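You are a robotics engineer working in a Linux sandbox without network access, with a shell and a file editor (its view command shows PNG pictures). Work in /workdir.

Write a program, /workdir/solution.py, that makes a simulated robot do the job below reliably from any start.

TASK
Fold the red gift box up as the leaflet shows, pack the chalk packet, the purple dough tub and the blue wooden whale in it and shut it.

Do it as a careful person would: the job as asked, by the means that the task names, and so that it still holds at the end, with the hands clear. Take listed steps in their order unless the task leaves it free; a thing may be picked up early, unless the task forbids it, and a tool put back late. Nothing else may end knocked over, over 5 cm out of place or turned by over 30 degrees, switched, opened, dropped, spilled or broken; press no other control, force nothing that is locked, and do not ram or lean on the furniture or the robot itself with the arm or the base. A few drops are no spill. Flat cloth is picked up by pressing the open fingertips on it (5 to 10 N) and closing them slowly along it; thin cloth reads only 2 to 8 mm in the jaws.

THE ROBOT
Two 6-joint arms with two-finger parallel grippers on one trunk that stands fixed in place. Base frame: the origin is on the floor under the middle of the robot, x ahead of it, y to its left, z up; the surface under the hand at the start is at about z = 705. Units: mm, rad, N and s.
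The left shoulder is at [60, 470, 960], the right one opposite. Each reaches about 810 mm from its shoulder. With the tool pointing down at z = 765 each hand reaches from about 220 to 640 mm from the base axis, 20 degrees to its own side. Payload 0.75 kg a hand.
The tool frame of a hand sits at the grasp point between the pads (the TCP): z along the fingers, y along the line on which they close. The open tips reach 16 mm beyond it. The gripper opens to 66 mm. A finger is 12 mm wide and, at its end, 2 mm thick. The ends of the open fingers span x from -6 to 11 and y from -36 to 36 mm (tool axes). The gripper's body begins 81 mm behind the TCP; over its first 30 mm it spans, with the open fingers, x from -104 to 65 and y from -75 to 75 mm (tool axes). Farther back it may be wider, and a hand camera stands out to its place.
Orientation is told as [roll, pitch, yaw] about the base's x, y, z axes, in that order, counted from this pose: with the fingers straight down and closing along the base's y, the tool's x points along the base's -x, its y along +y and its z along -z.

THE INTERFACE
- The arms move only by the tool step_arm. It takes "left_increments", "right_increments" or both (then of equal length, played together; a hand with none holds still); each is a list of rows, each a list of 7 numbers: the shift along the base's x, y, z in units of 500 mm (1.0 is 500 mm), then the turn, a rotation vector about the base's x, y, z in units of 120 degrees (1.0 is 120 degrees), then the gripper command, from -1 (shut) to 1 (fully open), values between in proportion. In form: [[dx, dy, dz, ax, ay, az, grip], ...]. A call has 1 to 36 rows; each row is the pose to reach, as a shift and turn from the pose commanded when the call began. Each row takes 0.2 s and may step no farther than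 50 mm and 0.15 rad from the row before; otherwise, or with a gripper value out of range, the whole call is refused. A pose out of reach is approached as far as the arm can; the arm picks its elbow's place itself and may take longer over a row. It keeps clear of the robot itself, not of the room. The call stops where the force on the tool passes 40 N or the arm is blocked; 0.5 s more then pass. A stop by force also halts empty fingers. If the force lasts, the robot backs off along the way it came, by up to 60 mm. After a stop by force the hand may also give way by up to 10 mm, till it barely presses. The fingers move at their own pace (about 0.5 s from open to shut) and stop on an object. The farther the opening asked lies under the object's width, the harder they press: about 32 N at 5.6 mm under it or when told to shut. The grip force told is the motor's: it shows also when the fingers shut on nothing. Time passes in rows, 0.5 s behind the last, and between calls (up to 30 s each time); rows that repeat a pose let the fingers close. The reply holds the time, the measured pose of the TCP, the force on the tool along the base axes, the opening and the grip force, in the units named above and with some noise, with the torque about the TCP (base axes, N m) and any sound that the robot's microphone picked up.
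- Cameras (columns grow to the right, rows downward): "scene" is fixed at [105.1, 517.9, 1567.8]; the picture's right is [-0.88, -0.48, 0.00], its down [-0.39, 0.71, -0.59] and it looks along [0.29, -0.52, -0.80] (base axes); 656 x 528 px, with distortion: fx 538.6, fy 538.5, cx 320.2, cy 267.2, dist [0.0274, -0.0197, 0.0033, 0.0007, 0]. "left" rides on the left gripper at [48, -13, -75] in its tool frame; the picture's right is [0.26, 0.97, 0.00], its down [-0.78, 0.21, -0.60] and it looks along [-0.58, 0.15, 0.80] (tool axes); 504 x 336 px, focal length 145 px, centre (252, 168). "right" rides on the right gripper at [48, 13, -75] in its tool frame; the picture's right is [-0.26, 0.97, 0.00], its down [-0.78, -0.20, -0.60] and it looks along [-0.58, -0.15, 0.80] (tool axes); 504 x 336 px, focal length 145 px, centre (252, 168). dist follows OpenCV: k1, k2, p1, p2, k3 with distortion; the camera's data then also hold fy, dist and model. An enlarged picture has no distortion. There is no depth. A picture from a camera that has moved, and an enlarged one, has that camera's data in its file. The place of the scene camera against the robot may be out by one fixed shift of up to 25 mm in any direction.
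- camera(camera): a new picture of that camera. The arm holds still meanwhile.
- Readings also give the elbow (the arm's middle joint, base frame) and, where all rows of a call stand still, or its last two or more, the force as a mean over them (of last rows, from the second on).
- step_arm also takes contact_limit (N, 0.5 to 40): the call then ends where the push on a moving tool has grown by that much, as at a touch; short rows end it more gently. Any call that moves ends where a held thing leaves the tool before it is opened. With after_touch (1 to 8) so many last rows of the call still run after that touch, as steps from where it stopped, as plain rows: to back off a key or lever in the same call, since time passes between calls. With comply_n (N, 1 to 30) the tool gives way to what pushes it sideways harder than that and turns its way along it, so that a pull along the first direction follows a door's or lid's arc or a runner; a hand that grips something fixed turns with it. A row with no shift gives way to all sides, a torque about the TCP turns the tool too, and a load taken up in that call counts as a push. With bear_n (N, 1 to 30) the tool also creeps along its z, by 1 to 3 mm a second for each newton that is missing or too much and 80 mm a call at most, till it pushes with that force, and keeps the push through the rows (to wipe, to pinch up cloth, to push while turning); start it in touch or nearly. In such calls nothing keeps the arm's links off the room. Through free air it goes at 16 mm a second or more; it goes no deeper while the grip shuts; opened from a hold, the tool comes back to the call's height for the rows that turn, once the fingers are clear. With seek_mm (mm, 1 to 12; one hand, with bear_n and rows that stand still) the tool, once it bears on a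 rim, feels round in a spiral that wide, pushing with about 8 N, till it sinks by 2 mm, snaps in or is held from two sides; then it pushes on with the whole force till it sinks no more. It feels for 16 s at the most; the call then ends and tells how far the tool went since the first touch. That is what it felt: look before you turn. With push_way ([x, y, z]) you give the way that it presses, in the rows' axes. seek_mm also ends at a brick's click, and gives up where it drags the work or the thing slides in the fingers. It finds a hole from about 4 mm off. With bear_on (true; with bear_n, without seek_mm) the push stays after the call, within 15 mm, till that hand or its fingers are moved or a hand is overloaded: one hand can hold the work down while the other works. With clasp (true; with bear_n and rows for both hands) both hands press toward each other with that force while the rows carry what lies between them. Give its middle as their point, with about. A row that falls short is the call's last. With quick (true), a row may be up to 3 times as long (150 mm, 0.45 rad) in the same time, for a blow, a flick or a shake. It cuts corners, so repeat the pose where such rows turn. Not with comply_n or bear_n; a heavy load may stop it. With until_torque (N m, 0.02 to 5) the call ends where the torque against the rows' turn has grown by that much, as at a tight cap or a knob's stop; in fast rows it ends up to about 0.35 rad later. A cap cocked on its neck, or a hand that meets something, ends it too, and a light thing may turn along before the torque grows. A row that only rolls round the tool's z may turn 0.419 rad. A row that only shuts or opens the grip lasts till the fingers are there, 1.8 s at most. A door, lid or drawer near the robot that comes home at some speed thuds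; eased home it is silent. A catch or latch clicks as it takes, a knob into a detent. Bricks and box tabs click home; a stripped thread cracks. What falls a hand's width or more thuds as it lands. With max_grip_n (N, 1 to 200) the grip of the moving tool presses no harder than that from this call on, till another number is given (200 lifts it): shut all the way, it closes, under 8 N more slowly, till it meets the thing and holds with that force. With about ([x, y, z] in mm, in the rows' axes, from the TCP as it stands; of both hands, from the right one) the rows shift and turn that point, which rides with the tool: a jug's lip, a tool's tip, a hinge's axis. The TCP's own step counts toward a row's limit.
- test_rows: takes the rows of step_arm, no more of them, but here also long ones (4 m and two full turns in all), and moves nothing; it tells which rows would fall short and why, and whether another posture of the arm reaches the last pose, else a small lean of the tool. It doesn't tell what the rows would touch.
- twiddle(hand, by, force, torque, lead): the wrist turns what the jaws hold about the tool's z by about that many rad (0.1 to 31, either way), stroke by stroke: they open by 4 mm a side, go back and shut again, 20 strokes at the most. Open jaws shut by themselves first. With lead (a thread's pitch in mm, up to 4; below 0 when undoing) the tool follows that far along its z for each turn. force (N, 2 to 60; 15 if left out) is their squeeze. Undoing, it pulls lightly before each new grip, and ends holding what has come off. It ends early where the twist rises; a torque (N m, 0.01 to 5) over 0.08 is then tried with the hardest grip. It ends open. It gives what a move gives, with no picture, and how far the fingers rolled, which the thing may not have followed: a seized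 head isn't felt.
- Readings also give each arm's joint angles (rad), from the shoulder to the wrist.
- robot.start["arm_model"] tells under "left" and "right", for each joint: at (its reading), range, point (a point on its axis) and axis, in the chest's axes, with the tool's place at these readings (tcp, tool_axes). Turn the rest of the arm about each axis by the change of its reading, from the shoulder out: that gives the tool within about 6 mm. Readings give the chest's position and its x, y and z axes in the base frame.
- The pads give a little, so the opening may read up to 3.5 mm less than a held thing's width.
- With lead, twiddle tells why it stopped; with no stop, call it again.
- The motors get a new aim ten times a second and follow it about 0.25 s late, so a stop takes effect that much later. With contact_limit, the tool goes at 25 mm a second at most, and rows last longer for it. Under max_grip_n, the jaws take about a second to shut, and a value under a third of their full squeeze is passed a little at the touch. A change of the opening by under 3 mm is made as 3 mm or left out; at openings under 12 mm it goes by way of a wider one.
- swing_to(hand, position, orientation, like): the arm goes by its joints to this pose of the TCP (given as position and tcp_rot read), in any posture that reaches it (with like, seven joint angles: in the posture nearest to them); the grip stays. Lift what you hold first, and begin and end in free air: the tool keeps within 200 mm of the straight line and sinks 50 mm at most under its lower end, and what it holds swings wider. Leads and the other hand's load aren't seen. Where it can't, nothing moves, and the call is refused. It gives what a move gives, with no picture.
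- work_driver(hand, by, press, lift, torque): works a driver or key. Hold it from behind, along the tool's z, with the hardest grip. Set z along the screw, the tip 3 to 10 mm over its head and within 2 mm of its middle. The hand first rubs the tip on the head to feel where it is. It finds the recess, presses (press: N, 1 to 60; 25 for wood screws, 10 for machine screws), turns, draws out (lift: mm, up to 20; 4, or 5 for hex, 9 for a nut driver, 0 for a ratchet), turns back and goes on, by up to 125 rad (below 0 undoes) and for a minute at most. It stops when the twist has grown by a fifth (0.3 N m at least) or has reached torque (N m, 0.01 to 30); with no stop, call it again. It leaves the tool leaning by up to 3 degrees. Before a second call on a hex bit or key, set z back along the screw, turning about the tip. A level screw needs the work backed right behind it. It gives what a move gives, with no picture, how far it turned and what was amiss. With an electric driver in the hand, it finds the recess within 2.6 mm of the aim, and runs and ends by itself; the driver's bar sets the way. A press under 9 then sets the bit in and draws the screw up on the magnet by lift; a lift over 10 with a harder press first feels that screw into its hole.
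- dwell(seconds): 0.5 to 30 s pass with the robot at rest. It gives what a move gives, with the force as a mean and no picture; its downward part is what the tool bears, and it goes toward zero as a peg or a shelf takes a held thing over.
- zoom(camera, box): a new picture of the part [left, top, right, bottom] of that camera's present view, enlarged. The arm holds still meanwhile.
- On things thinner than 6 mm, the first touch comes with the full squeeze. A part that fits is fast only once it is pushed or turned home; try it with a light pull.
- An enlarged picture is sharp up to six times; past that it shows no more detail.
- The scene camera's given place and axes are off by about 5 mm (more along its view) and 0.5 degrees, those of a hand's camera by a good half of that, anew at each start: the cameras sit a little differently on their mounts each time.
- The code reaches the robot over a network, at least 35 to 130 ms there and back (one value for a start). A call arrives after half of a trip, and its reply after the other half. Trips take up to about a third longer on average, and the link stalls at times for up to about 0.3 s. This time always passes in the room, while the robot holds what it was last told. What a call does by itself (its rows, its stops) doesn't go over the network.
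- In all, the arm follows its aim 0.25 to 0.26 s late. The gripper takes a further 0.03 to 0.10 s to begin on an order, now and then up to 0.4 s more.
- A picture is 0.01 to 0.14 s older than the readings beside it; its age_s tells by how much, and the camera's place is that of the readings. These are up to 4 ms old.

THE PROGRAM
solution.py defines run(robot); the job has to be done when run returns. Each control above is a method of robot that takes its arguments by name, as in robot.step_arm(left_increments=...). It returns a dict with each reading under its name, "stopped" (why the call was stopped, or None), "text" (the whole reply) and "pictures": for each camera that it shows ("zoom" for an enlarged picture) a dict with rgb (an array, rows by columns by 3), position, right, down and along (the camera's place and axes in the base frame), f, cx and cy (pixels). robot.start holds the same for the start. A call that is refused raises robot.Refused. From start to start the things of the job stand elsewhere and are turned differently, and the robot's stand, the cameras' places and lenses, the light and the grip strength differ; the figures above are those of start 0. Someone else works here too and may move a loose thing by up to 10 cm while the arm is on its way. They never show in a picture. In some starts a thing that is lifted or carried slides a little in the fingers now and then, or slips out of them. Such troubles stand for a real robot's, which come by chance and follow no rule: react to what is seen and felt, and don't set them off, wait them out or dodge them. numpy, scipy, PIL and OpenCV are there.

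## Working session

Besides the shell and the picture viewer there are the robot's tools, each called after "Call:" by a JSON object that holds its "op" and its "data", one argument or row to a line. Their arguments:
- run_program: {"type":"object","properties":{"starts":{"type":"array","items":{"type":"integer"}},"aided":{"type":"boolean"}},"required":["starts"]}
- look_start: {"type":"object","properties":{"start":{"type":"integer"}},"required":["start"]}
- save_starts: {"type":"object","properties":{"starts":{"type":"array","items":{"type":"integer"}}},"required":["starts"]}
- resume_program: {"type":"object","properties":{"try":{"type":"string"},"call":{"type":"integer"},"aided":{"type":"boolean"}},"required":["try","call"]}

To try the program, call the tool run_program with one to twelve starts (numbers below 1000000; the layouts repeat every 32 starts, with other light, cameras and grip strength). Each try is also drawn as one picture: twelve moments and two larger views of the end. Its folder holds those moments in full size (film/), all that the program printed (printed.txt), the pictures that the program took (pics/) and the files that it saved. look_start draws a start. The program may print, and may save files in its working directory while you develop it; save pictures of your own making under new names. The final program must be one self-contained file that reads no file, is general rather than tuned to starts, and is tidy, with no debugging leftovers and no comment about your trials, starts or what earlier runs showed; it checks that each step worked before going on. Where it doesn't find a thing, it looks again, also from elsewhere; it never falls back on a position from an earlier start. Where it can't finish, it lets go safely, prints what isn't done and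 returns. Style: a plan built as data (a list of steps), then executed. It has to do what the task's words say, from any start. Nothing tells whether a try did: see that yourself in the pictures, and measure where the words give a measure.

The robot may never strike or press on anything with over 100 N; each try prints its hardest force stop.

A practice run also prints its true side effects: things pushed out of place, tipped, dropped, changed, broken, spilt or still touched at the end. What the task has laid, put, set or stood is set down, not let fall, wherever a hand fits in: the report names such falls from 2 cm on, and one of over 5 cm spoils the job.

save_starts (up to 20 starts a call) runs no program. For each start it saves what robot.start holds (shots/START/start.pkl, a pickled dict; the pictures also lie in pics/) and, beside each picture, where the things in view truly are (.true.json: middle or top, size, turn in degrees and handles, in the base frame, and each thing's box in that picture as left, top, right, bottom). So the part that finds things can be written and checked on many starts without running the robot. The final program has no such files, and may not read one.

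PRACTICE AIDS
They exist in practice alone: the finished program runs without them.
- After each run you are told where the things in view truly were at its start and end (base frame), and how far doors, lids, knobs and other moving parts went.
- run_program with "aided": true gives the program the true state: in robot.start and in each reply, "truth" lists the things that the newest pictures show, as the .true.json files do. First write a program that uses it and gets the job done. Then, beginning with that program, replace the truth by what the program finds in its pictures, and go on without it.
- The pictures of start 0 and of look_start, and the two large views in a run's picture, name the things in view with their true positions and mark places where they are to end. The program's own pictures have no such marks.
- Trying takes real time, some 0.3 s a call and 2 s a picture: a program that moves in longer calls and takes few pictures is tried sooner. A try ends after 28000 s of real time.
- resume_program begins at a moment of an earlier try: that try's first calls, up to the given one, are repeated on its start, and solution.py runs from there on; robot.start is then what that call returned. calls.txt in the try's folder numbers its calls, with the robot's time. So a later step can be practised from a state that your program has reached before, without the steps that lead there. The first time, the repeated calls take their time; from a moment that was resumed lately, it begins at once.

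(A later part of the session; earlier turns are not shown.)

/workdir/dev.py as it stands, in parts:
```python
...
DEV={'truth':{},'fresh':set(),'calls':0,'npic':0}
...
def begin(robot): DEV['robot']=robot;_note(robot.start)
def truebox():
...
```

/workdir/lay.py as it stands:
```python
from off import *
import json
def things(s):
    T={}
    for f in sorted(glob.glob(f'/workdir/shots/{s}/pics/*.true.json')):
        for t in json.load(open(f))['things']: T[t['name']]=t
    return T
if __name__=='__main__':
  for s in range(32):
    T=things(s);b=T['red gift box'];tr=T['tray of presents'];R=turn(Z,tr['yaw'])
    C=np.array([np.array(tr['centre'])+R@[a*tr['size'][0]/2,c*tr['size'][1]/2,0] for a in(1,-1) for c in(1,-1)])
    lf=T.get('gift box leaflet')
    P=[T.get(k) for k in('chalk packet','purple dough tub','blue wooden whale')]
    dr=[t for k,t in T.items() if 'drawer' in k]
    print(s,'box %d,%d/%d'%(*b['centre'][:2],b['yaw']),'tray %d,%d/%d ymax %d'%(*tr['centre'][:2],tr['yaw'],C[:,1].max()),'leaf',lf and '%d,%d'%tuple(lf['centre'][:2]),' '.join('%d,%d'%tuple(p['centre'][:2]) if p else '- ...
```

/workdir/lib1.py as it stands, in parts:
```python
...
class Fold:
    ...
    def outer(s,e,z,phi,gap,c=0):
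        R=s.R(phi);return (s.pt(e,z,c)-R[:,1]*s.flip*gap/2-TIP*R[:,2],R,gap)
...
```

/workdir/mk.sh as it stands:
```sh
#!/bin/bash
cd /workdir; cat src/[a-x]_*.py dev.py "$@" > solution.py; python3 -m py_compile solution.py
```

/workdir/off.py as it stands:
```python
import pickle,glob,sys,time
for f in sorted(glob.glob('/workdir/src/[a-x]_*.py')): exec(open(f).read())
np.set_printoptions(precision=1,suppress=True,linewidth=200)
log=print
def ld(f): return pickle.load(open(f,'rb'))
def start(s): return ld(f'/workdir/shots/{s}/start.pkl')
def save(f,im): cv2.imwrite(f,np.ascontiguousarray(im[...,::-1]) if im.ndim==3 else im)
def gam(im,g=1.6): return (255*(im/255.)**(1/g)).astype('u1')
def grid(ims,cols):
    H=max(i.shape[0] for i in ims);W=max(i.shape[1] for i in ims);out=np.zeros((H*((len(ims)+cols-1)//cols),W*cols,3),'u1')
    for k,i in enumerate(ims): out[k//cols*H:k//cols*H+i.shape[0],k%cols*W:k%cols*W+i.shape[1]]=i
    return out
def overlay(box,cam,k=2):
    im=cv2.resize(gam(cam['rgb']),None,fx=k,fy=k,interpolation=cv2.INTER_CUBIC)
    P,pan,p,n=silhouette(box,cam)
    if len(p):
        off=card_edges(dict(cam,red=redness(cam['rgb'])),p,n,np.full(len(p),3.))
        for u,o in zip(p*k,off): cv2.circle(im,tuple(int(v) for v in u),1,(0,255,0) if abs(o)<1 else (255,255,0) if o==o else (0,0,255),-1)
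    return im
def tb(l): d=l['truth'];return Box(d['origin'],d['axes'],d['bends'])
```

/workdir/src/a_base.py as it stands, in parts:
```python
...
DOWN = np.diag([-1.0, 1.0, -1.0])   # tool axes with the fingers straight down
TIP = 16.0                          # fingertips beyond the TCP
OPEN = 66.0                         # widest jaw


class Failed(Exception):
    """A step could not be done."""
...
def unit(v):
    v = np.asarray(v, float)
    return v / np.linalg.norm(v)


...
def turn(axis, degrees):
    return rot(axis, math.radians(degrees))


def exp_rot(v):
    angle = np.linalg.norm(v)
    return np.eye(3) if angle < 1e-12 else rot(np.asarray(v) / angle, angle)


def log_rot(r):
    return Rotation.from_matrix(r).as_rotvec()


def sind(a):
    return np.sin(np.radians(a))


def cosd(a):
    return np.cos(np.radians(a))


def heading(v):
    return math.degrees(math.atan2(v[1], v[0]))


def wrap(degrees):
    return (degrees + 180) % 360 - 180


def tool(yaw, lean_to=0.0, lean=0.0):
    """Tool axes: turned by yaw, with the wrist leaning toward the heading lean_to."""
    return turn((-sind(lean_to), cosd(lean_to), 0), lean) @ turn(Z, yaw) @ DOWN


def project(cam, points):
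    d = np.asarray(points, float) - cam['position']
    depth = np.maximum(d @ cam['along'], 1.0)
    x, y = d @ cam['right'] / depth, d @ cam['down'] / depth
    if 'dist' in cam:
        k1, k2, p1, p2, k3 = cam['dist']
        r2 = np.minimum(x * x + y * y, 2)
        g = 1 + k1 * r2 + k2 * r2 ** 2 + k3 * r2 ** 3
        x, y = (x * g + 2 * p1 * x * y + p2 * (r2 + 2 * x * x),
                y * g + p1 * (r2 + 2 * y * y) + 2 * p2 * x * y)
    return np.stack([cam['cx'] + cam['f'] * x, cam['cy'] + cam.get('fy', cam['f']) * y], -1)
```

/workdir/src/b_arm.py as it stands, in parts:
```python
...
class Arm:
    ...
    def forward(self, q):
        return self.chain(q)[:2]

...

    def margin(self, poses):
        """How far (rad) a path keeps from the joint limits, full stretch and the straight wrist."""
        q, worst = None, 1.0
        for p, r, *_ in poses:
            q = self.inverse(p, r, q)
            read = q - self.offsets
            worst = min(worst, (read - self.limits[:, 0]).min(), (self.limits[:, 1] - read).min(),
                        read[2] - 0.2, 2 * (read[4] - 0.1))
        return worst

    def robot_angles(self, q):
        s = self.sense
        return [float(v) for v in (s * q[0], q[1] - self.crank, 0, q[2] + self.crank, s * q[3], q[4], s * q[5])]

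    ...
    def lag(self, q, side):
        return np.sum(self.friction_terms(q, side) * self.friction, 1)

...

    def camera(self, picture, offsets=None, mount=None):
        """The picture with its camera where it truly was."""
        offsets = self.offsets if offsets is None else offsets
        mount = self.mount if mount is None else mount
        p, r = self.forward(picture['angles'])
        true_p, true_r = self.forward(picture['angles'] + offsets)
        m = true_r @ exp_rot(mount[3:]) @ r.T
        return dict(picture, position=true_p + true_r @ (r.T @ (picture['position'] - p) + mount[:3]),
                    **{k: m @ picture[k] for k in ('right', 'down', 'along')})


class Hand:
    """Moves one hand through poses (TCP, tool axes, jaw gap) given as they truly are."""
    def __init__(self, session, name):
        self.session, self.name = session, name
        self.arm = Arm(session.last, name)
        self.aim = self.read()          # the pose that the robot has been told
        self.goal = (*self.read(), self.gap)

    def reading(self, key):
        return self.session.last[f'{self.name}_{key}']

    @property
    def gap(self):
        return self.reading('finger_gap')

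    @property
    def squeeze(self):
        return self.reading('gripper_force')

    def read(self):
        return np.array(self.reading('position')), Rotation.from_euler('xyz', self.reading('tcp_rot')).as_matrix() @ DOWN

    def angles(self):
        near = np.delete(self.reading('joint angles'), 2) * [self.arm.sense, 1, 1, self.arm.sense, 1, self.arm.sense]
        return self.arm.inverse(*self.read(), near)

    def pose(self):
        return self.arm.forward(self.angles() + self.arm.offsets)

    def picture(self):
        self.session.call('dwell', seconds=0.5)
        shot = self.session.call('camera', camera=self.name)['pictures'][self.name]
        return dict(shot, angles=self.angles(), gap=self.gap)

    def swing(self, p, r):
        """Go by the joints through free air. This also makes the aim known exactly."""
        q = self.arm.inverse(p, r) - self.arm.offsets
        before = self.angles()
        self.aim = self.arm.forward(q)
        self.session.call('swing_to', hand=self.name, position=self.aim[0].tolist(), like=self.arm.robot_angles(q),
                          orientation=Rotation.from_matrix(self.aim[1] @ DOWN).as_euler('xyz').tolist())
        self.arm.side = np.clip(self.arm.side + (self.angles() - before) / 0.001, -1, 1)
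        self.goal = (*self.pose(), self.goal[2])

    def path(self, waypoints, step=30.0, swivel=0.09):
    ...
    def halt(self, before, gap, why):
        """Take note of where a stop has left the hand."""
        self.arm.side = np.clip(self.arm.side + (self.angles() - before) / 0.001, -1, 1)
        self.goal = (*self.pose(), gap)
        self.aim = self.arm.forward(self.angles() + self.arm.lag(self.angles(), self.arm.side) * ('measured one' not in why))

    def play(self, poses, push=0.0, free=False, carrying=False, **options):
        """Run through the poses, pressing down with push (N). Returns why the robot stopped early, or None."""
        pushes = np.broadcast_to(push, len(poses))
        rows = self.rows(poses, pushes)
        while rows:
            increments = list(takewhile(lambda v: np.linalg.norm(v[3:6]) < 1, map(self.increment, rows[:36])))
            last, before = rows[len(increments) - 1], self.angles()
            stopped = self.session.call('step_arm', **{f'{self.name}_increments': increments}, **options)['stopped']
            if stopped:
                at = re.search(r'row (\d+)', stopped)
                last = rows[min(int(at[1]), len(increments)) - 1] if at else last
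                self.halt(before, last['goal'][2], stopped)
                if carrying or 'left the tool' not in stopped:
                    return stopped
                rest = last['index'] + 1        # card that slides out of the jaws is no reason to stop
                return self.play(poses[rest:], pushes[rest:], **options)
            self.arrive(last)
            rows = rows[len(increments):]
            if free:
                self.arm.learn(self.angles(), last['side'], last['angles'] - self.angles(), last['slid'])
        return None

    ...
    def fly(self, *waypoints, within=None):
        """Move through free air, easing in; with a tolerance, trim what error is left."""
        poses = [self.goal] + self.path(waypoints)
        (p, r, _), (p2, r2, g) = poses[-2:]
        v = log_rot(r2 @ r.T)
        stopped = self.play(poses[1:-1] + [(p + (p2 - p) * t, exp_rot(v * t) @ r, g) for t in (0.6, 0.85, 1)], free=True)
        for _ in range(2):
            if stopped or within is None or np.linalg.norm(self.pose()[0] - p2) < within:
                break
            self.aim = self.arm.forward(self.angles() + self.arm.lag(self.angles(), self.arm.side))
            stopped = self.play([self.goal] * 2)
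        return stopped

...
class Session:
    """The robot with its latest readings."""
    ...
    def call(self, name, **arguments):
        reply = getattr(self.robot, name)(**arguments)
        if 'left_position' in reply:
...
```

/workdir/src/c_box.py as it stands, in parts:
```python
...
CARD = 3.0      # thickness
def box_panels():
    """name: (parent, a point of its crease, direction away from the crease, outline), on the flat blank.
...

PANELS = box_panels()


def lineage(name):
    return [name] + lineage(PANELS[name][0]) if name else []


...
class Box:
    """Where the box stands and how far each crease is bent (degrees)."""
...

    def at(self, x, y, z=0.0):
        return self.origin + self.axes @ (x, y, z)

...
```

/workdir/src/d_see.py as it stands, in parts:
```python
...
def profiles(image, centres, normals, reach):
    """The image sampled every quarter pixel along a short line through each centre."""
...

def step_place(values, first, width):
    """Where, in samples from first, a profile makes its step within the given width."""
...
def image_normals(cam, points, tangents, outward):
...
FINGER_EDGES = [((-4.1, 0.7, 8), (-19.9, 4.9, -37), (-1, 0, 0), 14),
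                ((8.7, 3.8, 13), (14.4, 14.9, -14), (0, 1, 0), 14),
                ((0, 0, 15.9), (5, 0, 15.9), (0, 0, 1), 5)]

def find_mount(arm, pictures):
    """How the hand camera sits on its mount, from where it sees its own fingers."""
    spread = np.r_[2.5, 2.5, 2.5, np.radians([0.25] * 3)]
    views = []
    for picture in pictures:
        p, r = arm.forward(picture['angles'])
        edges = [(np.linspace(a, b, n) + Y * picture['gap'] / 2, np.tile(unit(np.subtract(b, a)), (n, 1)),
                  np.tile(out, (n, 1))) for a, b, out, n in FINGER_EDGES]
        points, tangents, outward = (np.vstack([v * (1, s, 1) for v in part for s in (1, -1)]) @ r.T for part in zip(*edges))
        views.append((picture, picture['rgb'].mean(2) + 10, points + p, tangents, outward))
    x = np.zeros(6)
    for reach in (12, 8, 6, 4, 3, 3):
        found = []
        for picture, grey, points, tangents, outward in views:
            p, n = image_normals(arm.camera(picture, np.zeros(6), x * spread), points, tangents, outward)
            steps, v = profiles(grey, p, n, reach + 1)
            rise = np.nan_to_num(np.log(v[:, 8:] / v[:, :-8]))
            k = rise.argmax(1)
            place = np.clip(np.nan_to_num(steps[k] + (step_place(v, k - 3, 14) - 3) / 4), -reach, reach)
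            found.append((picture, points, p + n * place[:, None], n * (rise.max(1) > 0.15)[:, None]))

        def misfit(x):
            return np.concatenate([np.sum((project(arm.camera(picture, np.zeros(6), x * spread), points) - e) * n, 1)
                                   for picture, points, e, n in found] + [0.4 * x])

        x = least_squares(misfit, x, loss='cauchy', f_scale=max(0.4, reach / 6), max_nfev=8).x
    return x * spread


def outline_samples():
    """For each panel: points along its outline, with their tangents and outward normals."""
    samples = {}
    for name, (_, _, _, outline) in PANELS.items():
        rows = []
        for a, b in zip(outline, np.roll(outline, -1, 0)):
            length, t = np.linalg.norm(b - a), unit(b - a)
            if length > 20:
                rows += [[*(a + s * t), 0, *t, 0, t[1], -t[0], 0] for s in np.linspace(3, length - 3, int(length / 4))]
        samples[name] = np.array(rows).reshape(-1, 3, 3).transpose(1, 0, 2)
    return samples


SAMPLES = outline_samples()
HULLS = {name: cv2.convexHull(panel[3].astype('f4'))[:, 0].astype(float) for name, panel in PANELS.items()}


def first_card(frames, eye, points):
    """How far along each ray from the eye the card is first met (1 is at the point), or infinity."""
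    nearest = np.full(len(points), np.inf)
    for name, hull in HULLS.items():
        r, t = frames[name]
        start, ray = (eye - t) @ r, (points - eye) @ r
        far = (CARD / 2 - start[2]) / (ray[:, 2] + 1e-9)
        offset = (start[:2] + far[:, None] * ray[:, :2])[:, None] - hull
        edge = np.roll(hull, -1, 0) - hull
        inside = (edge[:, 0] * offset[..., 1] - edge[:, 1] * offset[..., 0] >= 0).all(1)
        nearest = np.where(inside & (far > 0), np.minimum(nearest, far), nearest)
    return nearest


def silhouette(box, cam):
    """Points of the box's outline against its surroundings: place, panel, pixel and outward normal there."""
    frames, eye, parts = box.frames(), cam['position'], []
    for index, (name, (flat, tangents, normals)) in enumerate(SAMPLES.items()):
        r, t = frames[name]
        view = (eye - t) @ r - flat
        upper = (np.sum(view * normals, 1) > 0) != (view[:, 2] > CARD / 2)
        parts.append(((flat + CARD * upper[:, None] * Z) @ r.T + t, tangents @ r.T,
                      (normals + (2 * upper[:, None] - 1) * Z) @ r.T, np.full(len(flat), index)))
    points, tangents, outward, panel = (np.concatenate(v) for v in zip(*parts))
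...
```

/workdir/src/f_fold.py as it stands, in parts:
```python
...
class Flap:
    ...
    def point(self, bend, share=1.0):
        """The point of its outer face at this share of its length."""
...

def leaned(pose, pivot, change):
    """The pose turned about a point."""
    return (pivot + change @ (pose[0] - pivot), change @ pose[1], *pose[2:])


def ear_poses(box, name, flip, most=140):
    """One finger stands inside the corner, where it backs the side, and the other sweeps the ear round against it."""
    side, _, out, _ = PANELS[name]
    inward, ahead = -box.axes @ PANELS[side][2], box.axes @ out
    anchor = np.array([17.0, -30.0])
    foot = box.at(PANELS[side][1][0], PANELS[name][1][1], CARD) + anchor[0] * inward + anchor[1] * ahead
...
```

```bash
cd /workdir; cp -r src src_v1; python3 - <<'E'
import re
s=open('src/a_base.py').read()
s=s.replace("OPEN = 66.0                         # widest jaw\n","OPEN = 66.0                         # widest jaw\nTABLE = 705.0                       # height of the table top\n")
s=s.replace("def wrap(degrees):","def toward(degrees):\n    return np.array([cosd(degrees), sind(degrees), 0.0])\n\n\ndef wrap(degrees):")
s=s.replace("def project(cam, points):",'''def leaned(pose, pivot, change):
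    """The pose turned about a point."""
    return (pivot + change @ (pose[0] - pivot), change @ pose[1], *pose[2:])


def raised(pose, by):
    return (pose[0] + by * Z, *pose[1:])


def project(cam, points):''')
open('src/a_base.py','w').write(s)
s=open('src/f_fold.py').read()
s=re.sub(r'def leaned\(.*?\n\n\n','',s,flags=re.S);s=re.sub(r'\n\ndef raised\(.*','\n',s,flags=re.S)
open('src/f_fold.py','w').write(s)
s=open('src/b_arm.py').read()
a=s.index('    def margin(self, poses):');b=s.index('    def robot_angles')
s=s[:a]+'''    def margins(self, p, r):
        """How far (rad) paths, which run along the last axis, keep from the joint limits and from singular postures."""
        d = p - self.hand * r[..., 2] - self.shoulder
        out = np.hypot(d[..., 0], d[..., 1])
        stretch = (np.sum(d * d, -1) - self.upper ** 2 - self.fore ** 2) / (2 * self.upper * self.fore)
        bend = np.arccos(np.clip(stretch, -1, 1))
        tilt = np.arctan2(out, d[..., 2]) - np.arctan2(self.fore * np.sin(bend), self.upper + self.fore * np.cos(bend))
        swivel = np.arctan2(d[..., 1], d[..., 0])
        angles = np.stack([swivel, tilt + bend], -1)
        m = Rotation.from_euler('ZY', angles.reshape(-1, 2)).inv().as_matrix().reshape(r.shape) @ r
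        q = np.stack([swivel, tilt, bend, np.unwrap(np.arctan2(m[..., 1, 2], m[..., 0, 2])),
                      np.arccos(np.clip(m[..., 2, 2], -1, 1)), np.unwrap(np.arctan2(m[..., 2, 1], -m[..., 2, 0]))], -1)
        q -= self.offsets
        return np.min([(q - self.limits[:, 0]).min(-1), (self.limits[:, 1] - q).min(-1), 2 * (q[..., 4] - 0.1),
                       q[..., 2] - 0.2 - np.maximum(stretch - 1, 0), (out - 130) / 300], 0).min(-1)

    def margin(self, poses):
        return float(self.margins(np.array([pose[0] for pose in poses]), np.array([pose[1] for pose in poses])))

'''+s[b:]
s=s.replace('''        self.aim = self.read()          # the pose that the robot has been told
        self.goal = (*self.read(), self.gap)
''','''        self.aim = self.read()          # the pose that the robot has been told
        self.exact = False              # whether that is known rather than reckoned
        self.goal = (*self.read(), self.gap)
        self.lens = dict(session.last['pictures'][name], angles=self.angles())
''')
s=s.replace('''    def picture(self):
        self.session.call('dwell', seconds=0.5)
        shot = self.session.call('camera', camera=self.name)['pictures'][self.name]
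        return dict(shot, angles=self.angles(), gap=self.gap)
''','''    def picture(self, of=None):
        """A picture from this hand, enlarged round some points if they are given."""
        self.session.call('dwell', seconds=0.5)
        if of is None:
            shot = self.session.call('camera', camera=self.name)['pictures'][self.name]
        else:
            size = np.array(self.lens['rgb'].shape[1::-1])
            pixels = np.clip(project(self.arm.camera(self.lens, angles=self.angles()), of), 0, size)
            half = size * np.clip((np.ptp(pixels, axis=0) / size).max(), 1 / 6, 0.98) / 2
            middle = np.clip((pixels.min(0) + pixels.max(0)) / 2, half, size - half)
            frame = np.r_[middle - half, middle + half].round().astype(int).tolist()
            shot = self.session.call('zoom', camera=self.name, box=frame)['pictures']['zoom']
        return dict(shot, angles=self.angles(), gap=self.gap)
''')
s=s.replace('''    def camera(self, picture, offsets=None, mount=None):
        """The picture with its camera where it truly was."""''','''    def camera(self, picture, offsets=None, mount=None, angles=None):
        """The picture with its camera where it truly was, or where it is at other joint angles."""''')
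s=s.replace("self.forward(picture['angles'] + offsets)","self.forward((picture['angles'] if angles is None else angles) + offsets)")
s=s.replace("        self.aim = self.arm.forward(q)\n        self.session.call('swing_to'","        self.aim, self.exact = self.arm.forward(q), True\n        self.session.call('swing_to'")
s=s.replace("        self.goal = (*self.pose(), gap)\n","        self.goal, self.exact = (*self.pose(), gap), False\n")
s=s.replace("            if free:\n","            self.exact &= 'bear_n' not in options\n            if free and self.exact:\n")
s=s.replace("            self.aim = self.arm.forward(self.angles() + self.arm.lag(self.angles(), self.arm.side))\n","            self.aim = self.arm.forward(self.angles() + self.arm.lag(self.angles(), self.arm.side))\n            self.exact = False\n")
open('src/b_arm.py','w').write(s)

s=open('src/c_box.py').read()
s=s.replace('''def lineage(name):''','''HULLS = {name: cv2.convexHull(panel[3].astype('f4'))[:, 0].astype(float) for name, panel in PANELS.items()}


def lineage(name):''').replace("PANELS = box_panels()\n\n\nHULLS","PANELS = box_panels()\nHULLS")
s=s.replace('''    def at(self, x, y, z=0.0):''','''    @property
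    def yaw(self):
        return heading(self.axes[:, 0])

    def placed(self, x, y, yaw):
        return Box((x, y, TABLE), turn(Z, yaw), self.bends)

    def bent(self, bends):
        return Box(self.origin, self.axes, self.bends | bends)

    def corners(self, names=PANELS):
        """The corners of each of these panels."""
        frames = self.frames()
        return [np.c_[HULLS[name], np.full(len(HULLS[name]), CARD / 2)] @ frames[name][0].T + frames[name][1]
                for name in names]

    def distance(self, points):
        """How far the points are from the nearest card."""
        nearest = np.inf
        for name, (r, t) in list(self.frames().items())[1:]:
            flat, hull = (points - t) @ r, HULLS[name]
            beside = np.linalg.norm(flat[..., :2] - np.clip(flat[..., :2], hull.min(0), hull.max(0)), axis=-1)
            nearest = np.minimum(nearest, np.hypot(beside, flat[..., 2] - CARD / 2))
        return nearest

    def at(self, x, y, z=0.0):''')
open('src/c_box.py','w').write(s)

s=open('src/d_see.py').read()
a=s.index('def outline_samples():')
head=s[:a]
head=head.replace('def find_mount(arm, pictures):\n    """How the hand camera sits on its mount, from where it sees its own fingers."""','''def find_mount(arm, pictures):
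    """How the hand camera sits on its mount, from where it sees its own open fingers in all these pictures."""''')
a=head.index("    views = []");b=head.index("    return x * spread")
head=head[:a]+'''    grey = np.mean([picture['rgb'].max(2) for picture in pictures], 0) + 10
    tcp, r = arm.forward(pictures[0]['angles'])
    edges = [(np.linspace(a, b, n) + Y * pictures[0]['gap'] / 2, np.tile(unit(np.subtract(b, a)), (n, 1)),
              np.tile(out, (n, 1))) for a, b, out, n in FINGER_EDGES]
    points, tangents, outward = (np.vstack([v * (1, s, 1) for v in part for s in (1, -1)]) @ r.T for part in zip(*edges))
    points, x = points + tcp, np.zeros(6)

    def camera(x):
        return arm.camera(pictures[0], np.zeros(6), x * spread)

    for reach in (12, 8, 6, 4, 3, 3):
        p, n = image_normals(camera(x), points, tangents, outward)
        steps, v = profiles(grey, p, n, reach + 1)
        rise = np.nan_to_num(np.log(v[:, 8:] / v[:, :-8]))
        k = rise.argmax(1)
        found = p + n * np.clip(np.nan_to_num(steps[k] + (step_place(v, k - 3, 14) - 3) / 4), -reach, reach)[:, None]
        n = n * (rise.max(1) > 0.15)[:, None]
        x = least_squares(lambda x: np.r_[np.sum((project(camera(x), points) - found) * n, 1), 0.4 * x], x,
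                          loss='cauchy', f_scale=max(0.4, reach / 6), max_nfev=8).x
'''+head[b:]
open('src/d_see.py','w').write(head+'''def outline_samples():
    """For each panel: points along its outline, their tangents and outward normals, and whether the card is cut there."""
    samples = {}
    for name, (_, _, _, outline) in PANELS.items():
        rows = []
        for a, b in zip(outline, np.roll(outline, -1, 0)):
            length, t = np.linalg.norm(b - a), unit(b - a)
            if length > 20:
                rows += [[*(a + s * t), 0, *t, 0, t[1], -t[0], 0] for s in np.linspace(3, length - 3, int(length / 4))]
        points, tangents, normals = np.array(rows).reshape(-1, 3, 3).transpose(1, 0, 2)
        creases = [(at, out) for other, (parent, at, out, _) in PANELS.items() if name in (other, parent) and parent]
        cut = np.min([np.abs((points - at) @ out) for at, out in creases], 0) > 1
        samples[name] = points, tangents, normals, cut
    return samples


SAMPLES = outline_samples()


def first_card(frames, eye, points):
    """How far along each ray from the eye the card is first met (1 is at the point), or infinity."""
    nearest = np.full(len(points), np.inf)
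    for name, hull in HULLS.items():
        r, t = frames[name]
        start, ray = (eye - t) @ r, (points - eye) @ r
        far = (CARD / 2 - start[2]) / (ray[:, 2] + 1e-9)
        offset = (start[:2] + far[:, None] * ray[:, :2])[:, None] - hull
        edge = np.roll(hull, -1, 0) - hull
        inside = (edge[:, 0] * offset[..., 1] - edge[:, 1] * offset[..., 0] >= 0).all(1)
        nearest = np.where(inside & (far > 0), np.minimum(nearest, far), nearest)
    return nearest


def visible_edges(box, cam, names=PANELS):
    """Edges of the box that show: its outline against the surroundings, and brown cut edges in front of red card.

    Gives their places, panels, pixels and outward normals there, and which of them are such brown bands."""
    frames, eye, parts = box.frames(), cam['position'], []
    for name in names:
        (flat, tangents, normals, cut), (r, t) = SAMPLES[name], frames[name]
        view = (eye - t) @ r - flat
        facing = np.sum(view * normals, 1) / np.linalg.norm(view, axis=1)
        upper = ((facing > 0) != (view[:, 2] > CARD / 2))[:, None]
        parts.append(((flat + CARD * upper * Z) @ r.T + t, (flat + CARD / 2 * Z) @ r.T + t, tangents @ r.T,
                      (normals + (2 * upper - 1) * Z) @ r.T, cut & (facing > 0.5), np.full(len(flat), name)))
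    points, middles, tangents, outward, band, panel = (np.concatenate(v) for v in zip(*parts))
    aside = np.cross(points - eye, tangents)
    aside *= (np.sign(np.sum(aside * outward, 1)) / (np.linalg.norm(aside, axis=1) + 1e-9))[:, None]
    depth = (points - eye) @ cam['along']
    pixel = aside * (depth / cam['f'])[:, None]
    near, far = (first_card(frames, eye, points + k * pixel) for k in (1, 4))
    band &= np.isfinite(near + far) & (first_card(frames, eye, middles) > 0.985)
    points = np.where(band[:, None], middles, points)
    p, n = image_normals(cam, points, tangents, aside)
    keep = (depth > 25) & (p > 4).all(1) & (p < np.array(cam['rgb'].shape[1::-1]) - 4).all(1)
    keep &= band | np.isinf(near) & np.isinf(far)
    return points[keep], panel[keep], p[keep], n[keep], band[keep]


def redness(rgb):
    r, g, b = (rgb[..., c].astype('f4') for c in range(3))
    return (r - np.maximum(g, b)) / (r + g + 12)


def card_edges(cam, p, n, band, reach):
    """Along each normal, how far off red card gives way to something lighter, or a band crosses it; else nan."""
    steps, green = profiles(cam['rgb'][..., 1].astype('f4') + 6, p, n, min(40, math.ceil(reach.max())) + 5)
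    red = profiles(cam['red'], p, n, steps[-1])[1]
    inner = np.fmax(red[:, :-40], red[:, 12:-28])
    rise = np.log(green[:, 24:-16] / green[:, 16:-24]) * (inner > 0.22) * (red[:, 30:-10] < 0.5 * inner)
    flank = np.fmin(red[:, 5:-35], red[:, 35:-5])
    dip = 2.5 * (flank - (red[:, 16:-24] + red[:, 20:-20] + red[:, 24:-16]) / 3) * (flank > 0.18)
    off = steps[20:-20] / reach[:, None]
    strength = np.nan_to_num(np.where(band[:, None], dip, rise)) * (np.abs(off) <= 1)
    k = (strength * (1 - 0.4 * off ** 2)).argmax(1)
    place = np.where(band, steps[k + 20], steps[k + 14] + step_place(green, k + 14, 12) / 4)
    return np.where(strength[np.arange(len(k)), k] > 0.2, place, np.nan)


def fit_box(box, cam, pose_spread, bend_spread):
    """The box that best matches the picture, given how far its pose (mm, degrees) and bends may be off.

    Also gives the covariance of all these, and the share of the edges that was found."""
    loose, spread = list(bend_spread), np.r_[pose_spread, list(bend_spread.values())]
    x, doubt, share = np.zeros(len(spread)), np.eye(len(spread)), 0.0

    def state():
        v = x * spread
        return Box(box.origin + v[:3], exp_rot(np.radians(v[3:6])) @ box.axes,
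                   box.bends | {name: box.bends[name] + d for name, d in zip(loose, v[6:])})

    for slack in (1, 1, 0.7, 0.5, 0.3, 0.15, 0.08, 0.04, 0.02, 0.02):
        now = state()
        frames, (points, panel, p, n, band) = now.frames(), visible_edges(now, cam)
        if len(p) < 20:
            break
        pull = np.stack([np.sum((project(cam, points + 0.1 * axis) - p) * n, 1) * 10 for axis in (X, Y, Z)], 1)
        columns = [pull, np.radians(np.cross(points - now.origin, pull))]
        for name in loose:
            (r, t), (_, at, out, _) = frames[name], PANELS[name]
            columns.append(np.radians(np.cross(points - r @ at - t, pull) @ r @ np.cross(out, Z))
                           * np.isin(panel, offspring(name)))
        slope = np.column_stack(columns) * spread
        reach = 2 + 2.5 * np.sqrt(np.sum((slope @ doubt) * slope, 1) + slack ** 2 * np.sum(slope ** 2, 1))
        off = card_edges(cam, p, n, band, reach)
        seen, change, share = np.isfinite(off), np.zeros(len(x)), np.mean(np.abs(off) < 1.5)
        slope, off, scale = slope[seen], off[seen], np.clip(reach[seen], 0, 40) / 4 + band[seen] / 2
        for _ in range(4):
            weight = 0.25 / (scale ** 2 + (off - slope @ change) ** 2)
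            doubt = np.linalg.inv(slope.T @ (slope * weight[:, None]) + np.eye(len(x)))
            change = doubt @ (slope.T @ (off * weight) - x)
        x += change
    return state(), doubt * np.outer(spread, spread), share


def scan_bend(box, cam, name, spread):
    """The bend of one crease at which most edges of the card beyond it are found."""
    def support(bend):
        _, _, p, n, band = visible_edges(box.bent({name: bend}), cam, offspring(name))
        off = card_edges(cam, p, n, band, np.full(len(p), 4.0)) if len(p) else np.zeros(0)
        return np.nansum(np.exp(-off ** 2 / 8)) - 0.3 * len(p) - ((bend - box.bends[name]) / spread) ** 2

    return max(np.arange(max(-20, box.bends[name] - 3 * spread), min(135, box.bends[name] + 3 * spread), 3), key=support)


def top_view(cam, image, centre, span, step):
    """The picture laid out on the level of centre, with rows along x and columns along y; 0 where it shows nothing."""
    steps = np.arange(-round(span / step), round(span / step) + 1) * step
    points = centre + steps[:, None, None] * X + steps[None, :, None] * Y
    pixels = np.where(((points - cam['position']) @ cam['along'] > 20)[..., None], project(cam, points) - 0.5, -9)
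    return cv2.remap(image.astype('f4'), pixels.astype('f4'), None, cv2.INTER_LINEAR)


def locate(cam, score, solids, centre, reach, yaws, step, rim=0.0):
    """Where, within reach of centre, a thing made of convex solids covers the most score, with little of it in a rim round it.

    Gives its place, its yaw and the mean score under it."""
    eye, best = cam['position'], (-np.inf,)

    def shadows(yaw):
        points = [solid @ turn(Z, yaw).T + centre for solid in solids]
        return [(eye + (p - eye) * ((eye[2] - centre[2]) / (eye[2] - p[:, 2:])) - centre)[:, 1::-1] / step for p in points]

    outlines = [shadows(yaw) for yaw in yaws]
    half, rim = math.ceil(max(np.abs(np.vstack(o)).max() for o in outlines) + rim / step), round(rim / step)
    shifts = round(reach / step)
    view = top_view(cam, score, centre, (half + shifts) * step, step)
    for yaw, polygons in zip(yaws, outlines):
        mask = np.zeros((2 * half + 1,) * 2, 'u1')
        for polygon in polygons:
            cv2.fillConvexPoly(mask, cv2.convexHull(((polygon + half) * 16).round().astype('i4')), 1, shift=4)
        sums = cv2.matchTemplate(view, mask.astype('f4'), cv2.TM_CCORR)
        if rim:
            ring = cv2.dilate(mask, cv2.getStructuringElement(cv2.MORPH_ELLIPSE, (2 * rim + 1,) * 2)) - mask
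            sums -= cv2.matchTemplate(np.maximum(view, 0), ring.astype('f4'), cv2.TM_CCORR)
        at = np.unravel_index(sums.argmax(), sums.shape)
        best = max(best, (sums[at], at, yaw, sums[at] / mask.sum()))
    return centre + step * np.array([best[1][0] - shifts, best[1][1] - shifts, 0]), *best[2:]


def locate_box(box, cam, reach, yaws):
    """The box moved to where the picture is red, and how much of it is red there. Dark parts of the picture don't count."""
    score = np.where(cam['red'] > 0.2, 1.0, -1.0 * (cam['rgb'].max(2) > 0.3 * np.percentile(cam['rgb'].max(2), 90)))
    solids = [corners - TABLE * Z for corners in box.placed(0, 0, 0).corners()]
    place, yaw, _ = locate(cam, score, solids, box.origin, reach, yaws, 4)
    place, yaw, cover = locate(cam, score, solids, place, 20, yaw + np.arange(-4, 5), 2)
    return box.placed(*place[:2], yaw), cover


''')
s=open('src/c_box.py').read()
s=s.replace('''def lineage(name):
    return [name] + lineage(PANELS[name][0]) if name else []''','''def offspring(name):
    """A panel and all that hang on it."""
    return [name] + [n for child, panel in PANELS.items() if panel[0] == name for n in offspring(child)]''')
open('src/c_box.py','w').write(s)
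s=open('src/b_arm.py').read()
s=s.replace("        return dict(shot, angles=self.angles(), gap=self.gap)\n","        return dict(shot, angles=self.angles(), gap=self.gap, red=redness(shot['rgb']))\n")
open('src/b_arm.py','w').write(s)
s=open('off.py').read()
s=s.replace("P,pan,p,n=silhouette(box,cam)","P,pan,p,n,band=visible_edges(box,cam)").replace("p,n,np.full(len(p),3.))","p,n,band,np.full(len(p),3.))").replace("abs(o)<1 ","abs(o)<1.5 ")
open('off.py','w').write(s)
E
cat > t.py <<'E'
from lay import *
import time
for s in range(32):
    st=start(s);b=things(s)['red gift box'];out=[]
    for n in('scene','left'):
        cam=st['pictures'][n];cam=dict(cam,red=redness(cam['rgb']));t=time.time()
        B,q=locate_box(Box([400,280,705],np.eye(3)),cam,280,np.arange(0,360,6))
        out+=[n,(B.origin-b['centre'])[:2].round(),'%.0f q%.2f'%(wrap(B.yaw-b['yaw']),q)]
    print(s,*out,'%.1fs'%(time.time()-t))
E
python3 t.py
```

```text
0 scene [12. 11.] 0 q0.49 left [10.  1.] 0 q0.86 0.2s
1 scene [-14.  21.] 0 q0.76 left [2. 5.] 1 q0.94 0.2s
2 scene [ 1. 18.] 0 q0.64 left [-15.  -8.] 4 q0.83 0.2s
3 scene [-13.  -4.] 0 q0.70 left [-9. 12.] -1 q0.77 0.2s
4 scene [29. 10.] -0 q0.96 left [ 9. 14.] 1 q0.80 0.2s
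5 scene [  9. -11.] -0 q0.47 left [25.  3.] -1 q0.83 0.2s
6 scene [15. -7.] 0 q0.71 left [  7. -43.] 1 q0.85 0.2s
7 scene [-7.  9.] 0 q0.56 left [11.  3.] -1 q0.92 0.2s
8 scene [-12.   8.] 1 q0.70 left [-4.  2.] -4 q0.76 0.2s
9 scene [-13.   2.] 0 q0.99 left [25. 14.] -3 q0.89 0.2s
10 scene [10. 19.] -0 q0.93 left [-14. -13.] 2 q0.59 0.2s
11 scene [ 1. -7.] 0 q0.95 left [19. 13.] -4 q0.90 0.2s
12 scene [-10. -12.] 0 q0.95 left [ -6. -32.] -2 q0.73 0.2s
13 scene [-6. 20.] 0 q0.62 left [-12.  -2.] 0 q0.79 0.2s
14 scene [ 2. -6.] -0 q0.91 left [ 6. -2.] -2 q0.86 0.2s
15 scene [ 2. 13.] 0 q0.80 left [ 4. 11.] -3 q0.83 0.2s
16 scene [  6. -17.] 0 q0.74 left [0. 5.] 3 q0.89 0.2s
17 scene [ -9. -11.] -1 q0.70 left [21. 15.] -3 q0.83 0.2s
18 scene [ 8. 27.] 0 q0.84 left [-12.   7.] -1 q0.82 0.2s
19 scene [9. 0.] 1 q0.64 left [7. 0.] -4 q0.93 0.2s
20 scene [-1. 18.] 0 q0.89 left [-5. 18.] 1 q0.36 0.2s
21 scene [14. -5.] 0 q0.98 left [-16.  35.] 2 q0.91 0.2s
22 scene [-13.  -4.] 0 q0.88 left [ 3. 12.] 3 q0.89 0.2s
23 scene [ 14. -21.] 0 q0.72 left [ -2. -11.] 3 q0.92 0.2s
24 scene [-3.  0.] -0 q0.69 left [-7. -6.] 1 q0.60 0.2s
25 scene [14. -7.] 0 q0.66 left [ 4. -1.] 1 q0.87 0.2s
26 scene [ 9. 24.] 0 q0.66 left [15. 12.] -3 q0.79 0.2s
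27 scene [19. 16.] -1 q0.63 left [-5. -4.] -2 q0.82 0.2s
28 scene [-13. -11.] 0 q0.87 left [ -3. -13.] 3 q0.81 0.2s
29 scene [ 12. -13.] 0 q0.74 left [ 8. 21.] -2 q0.76 0.2s
30 scene [ -4. -12.] 1 q0.75 left [-6. -6.] -5 q0.59 0.2s
31 scene [-3. 29.] 0 q0.80 left [25. -3.] -1 q0.89 0.2s
```

```bash
cd /workdir; cat > src/g_eyes.py <<'E'
# ---------------------------------------------------------------- looking

EYE = np.array([48.0, 0.0, -75.0])      # the hand camera, in tool axes
SIGHT = turn(Y, -8) @ Z                 # the middle of what it sees past the fingers


def lookout(arm, point, yaws, distance=380):
    """The most upright pose in reach, at one of these yaws, from which the hand camera sees a point."""
    home = heading(arm.shoulder - point)
    for lean in range(0, 70, 5):
        poses = [(point - r @ (distance * SIGHT + EYE), r) for r in (tool(yaw, home, lean) for yaw in yaws)]
        best = max(poses, key=lambda pose: arm.margin([pose]))
        if arm.margin([best]) > 0.2:
            return best
    raise Failed('a place to look at is out of reach')


def calibration_poses(arm, point):
    """Poses of many kinds from which the hand sees a point on the table."""
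    home, poses = heading(arm.shoulder - point), []
    for distance, yaw, lean_to, lean in [(260, 0, 0, 5), (160, 60, 60, 22), (140, 100, -40, 12), (130, 25, 180, 15),
                                         (130, -45, -70, 28), (120, -90, 120, 12), (110, -20, 20, 30)]:
        for more in range(0, 60, 5):
            r = tool(0, home, more) @ DOWN @ tool(home + 180 + yaw, home + lean_to, lean)
            if arm.margin([(point - distance * r[:, 2], r)]) > 0.15 and -r[2, 2] * distance > 85:
                poses.append((point - distance * r[:, 2], r))
                break
    return poses


def calibrate(arm, pictures, box, trust):
    """Find the arm's joint offsets from pictures of the flat blank, whose place is known to trust (mm).

    Gives the blank and the number of pictures that agree."""
    spread = np.r_[np.radians([1.5, 1.5, 1.5, 2, 2.5, 2]), trust, trust, trust / 5]
    first = np.r_[np.zeros(6), box.origin[:2], box.yaw]
    arm.mount, x, views = find_mount(arm, pictures), first, {}

    def misfit(x):
        origin, axes, rows = np.r_[x[6:8], TABLE], turn(Z, x[8]), [(x - first) / spread]
        for angles, p, r, weight in views.values():
            true_p, true_r = arm.forward(angles + x[:6])
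            rows.append(weight @ np.r_[origin + axes @ p - true_p, np.degrees(log_rot(axes @ r @ true_r.T))])
        return np.concatenate(rows)

    for index in [*range(len(pictures))] * 2:
        cam, guess = arm.camera(pictures[index], x[:6]), box.placed(*x[6:])
        if len(views) < 2:
            guess = locate_box(guess, cam, 80, guess.yaw + np.arange(-8, 9, 2))[0]
        seen, doubt, share = fit_box(guess, cam, [12, 12, 12, 3, 3, 2], {})
        p, r = arm.forward(cam['angles'] + x[:6])
        views.pop(index, None)
        if share > 0.35:
            lever = np.eye(6)
            lever[:3, 3:] = np.radians(np.cross(np.eye(3), p - seen.origin)).T
            noise = lever @ doubt @ lever.T * 4 + np.diag([1.2, 1.2, 1.2, 0.3, 0.3, 0.3]) ** 2
            views[index] = cam['angles'], (p - seen.origin) @ seen.axes, seen.axes.T @ r, np.linalg.inv(np.linalg.cholesky(noise))
            x = least_squares(misfit, x, loss='soft_l1').x
    arm.offsets = x[:6]
    return box.placed(*x[6:]), int(np.sum(np.linalg.norm(misfit(x)[9:].reshape(-1, 6), axis=1) < 5))


E
cat > r.py <<'E'
def run(robot):
    begin(robot);S=Session(robot);L,R=Hand(S,'left'),Hand(S,'right');D={}
    R.swing(np.array([330,-400,1000.]),DOWN)
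    L.swing(*lookout(L.arm,np.array([400,280,TABLE]),(0,),420));D['first']=p=L.picture()
    box,q=locate_box(Box([400,280,TABLE],np.eye(3)),L.arm.camera(p),280,np.arange(0,360,6))
    pics=[p]
    for pose in calibration_poses(L.arm,np.array([np.clip(box.origin[0],350,450),np.clip(box.origin[1],250,400),TABLE])):
        L.fly(pose);pics.append(L.picture())
    D['left']=pics;box,n=calibrate(L.arm,pics,box,40);log(n,box.origin-truebox().origin,box.yaw-truebox().yaw)
    D['room']=[]
    for y in(420,130):
        L.swing(*lookout(L.arm,np.array([560,y,TABLE]),(0,),420));D['room'].append(L.picture())
    L.swing(*lookout(L.arm,box.at(0,60),(box.yaw,box.yaw+180)));D['survey']=L.picture(np.vstack(box.corners()))
    L.swing(np.array([300,600,1000.]),DOWN)
    R.swing(*lookout(R.arm,np.array([420,-150,TABLE]),(90,-90),420));D['rfirst']=p=R.picture()
    end=min((box.at(0,y) for y in(-110,230)),key=lambda p:p[1]);pics=[p]
    for pose in calibration_poses(R.arm,end):
        R.fly(pose);pics.append(R.picture())
    D['right']=pics;rbox,n=calibrate(R.arm,pics,box,5);log(n,rbox.origin-truebox().origin,rbox.yaw-truebox().yaw)
    T=DEV['truth'];c=np.array(T['tray of presents']['centre'])
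    R.swing(*lookout(R.arm,c,(90,-90),340));D['tray']=R.picture(c+np.array([[a,b,0] for a in(-170,170) for b in(-130,130)]))
    D['close']=[]
    for k in('chalk packet','purple dough tub','blue wooden whale'):
        c=np.array(T[k]['centre']);R.fly(lookout(R.arm,c,(T[k]['yaw'],T[k]['yaw']+180),190));D['close'].append(R.picture())
    D['truth']=dict(T);D['arms']=L.arm.__dict__,R.arm.__dict__;D['start']={k:v for k,v in robot.start.items() if k not in('pictures','truth')}
    pickle.dump(D,open('D.pkl','wb'))
E
./mk.sh r.py
```

```text
(no output)
```

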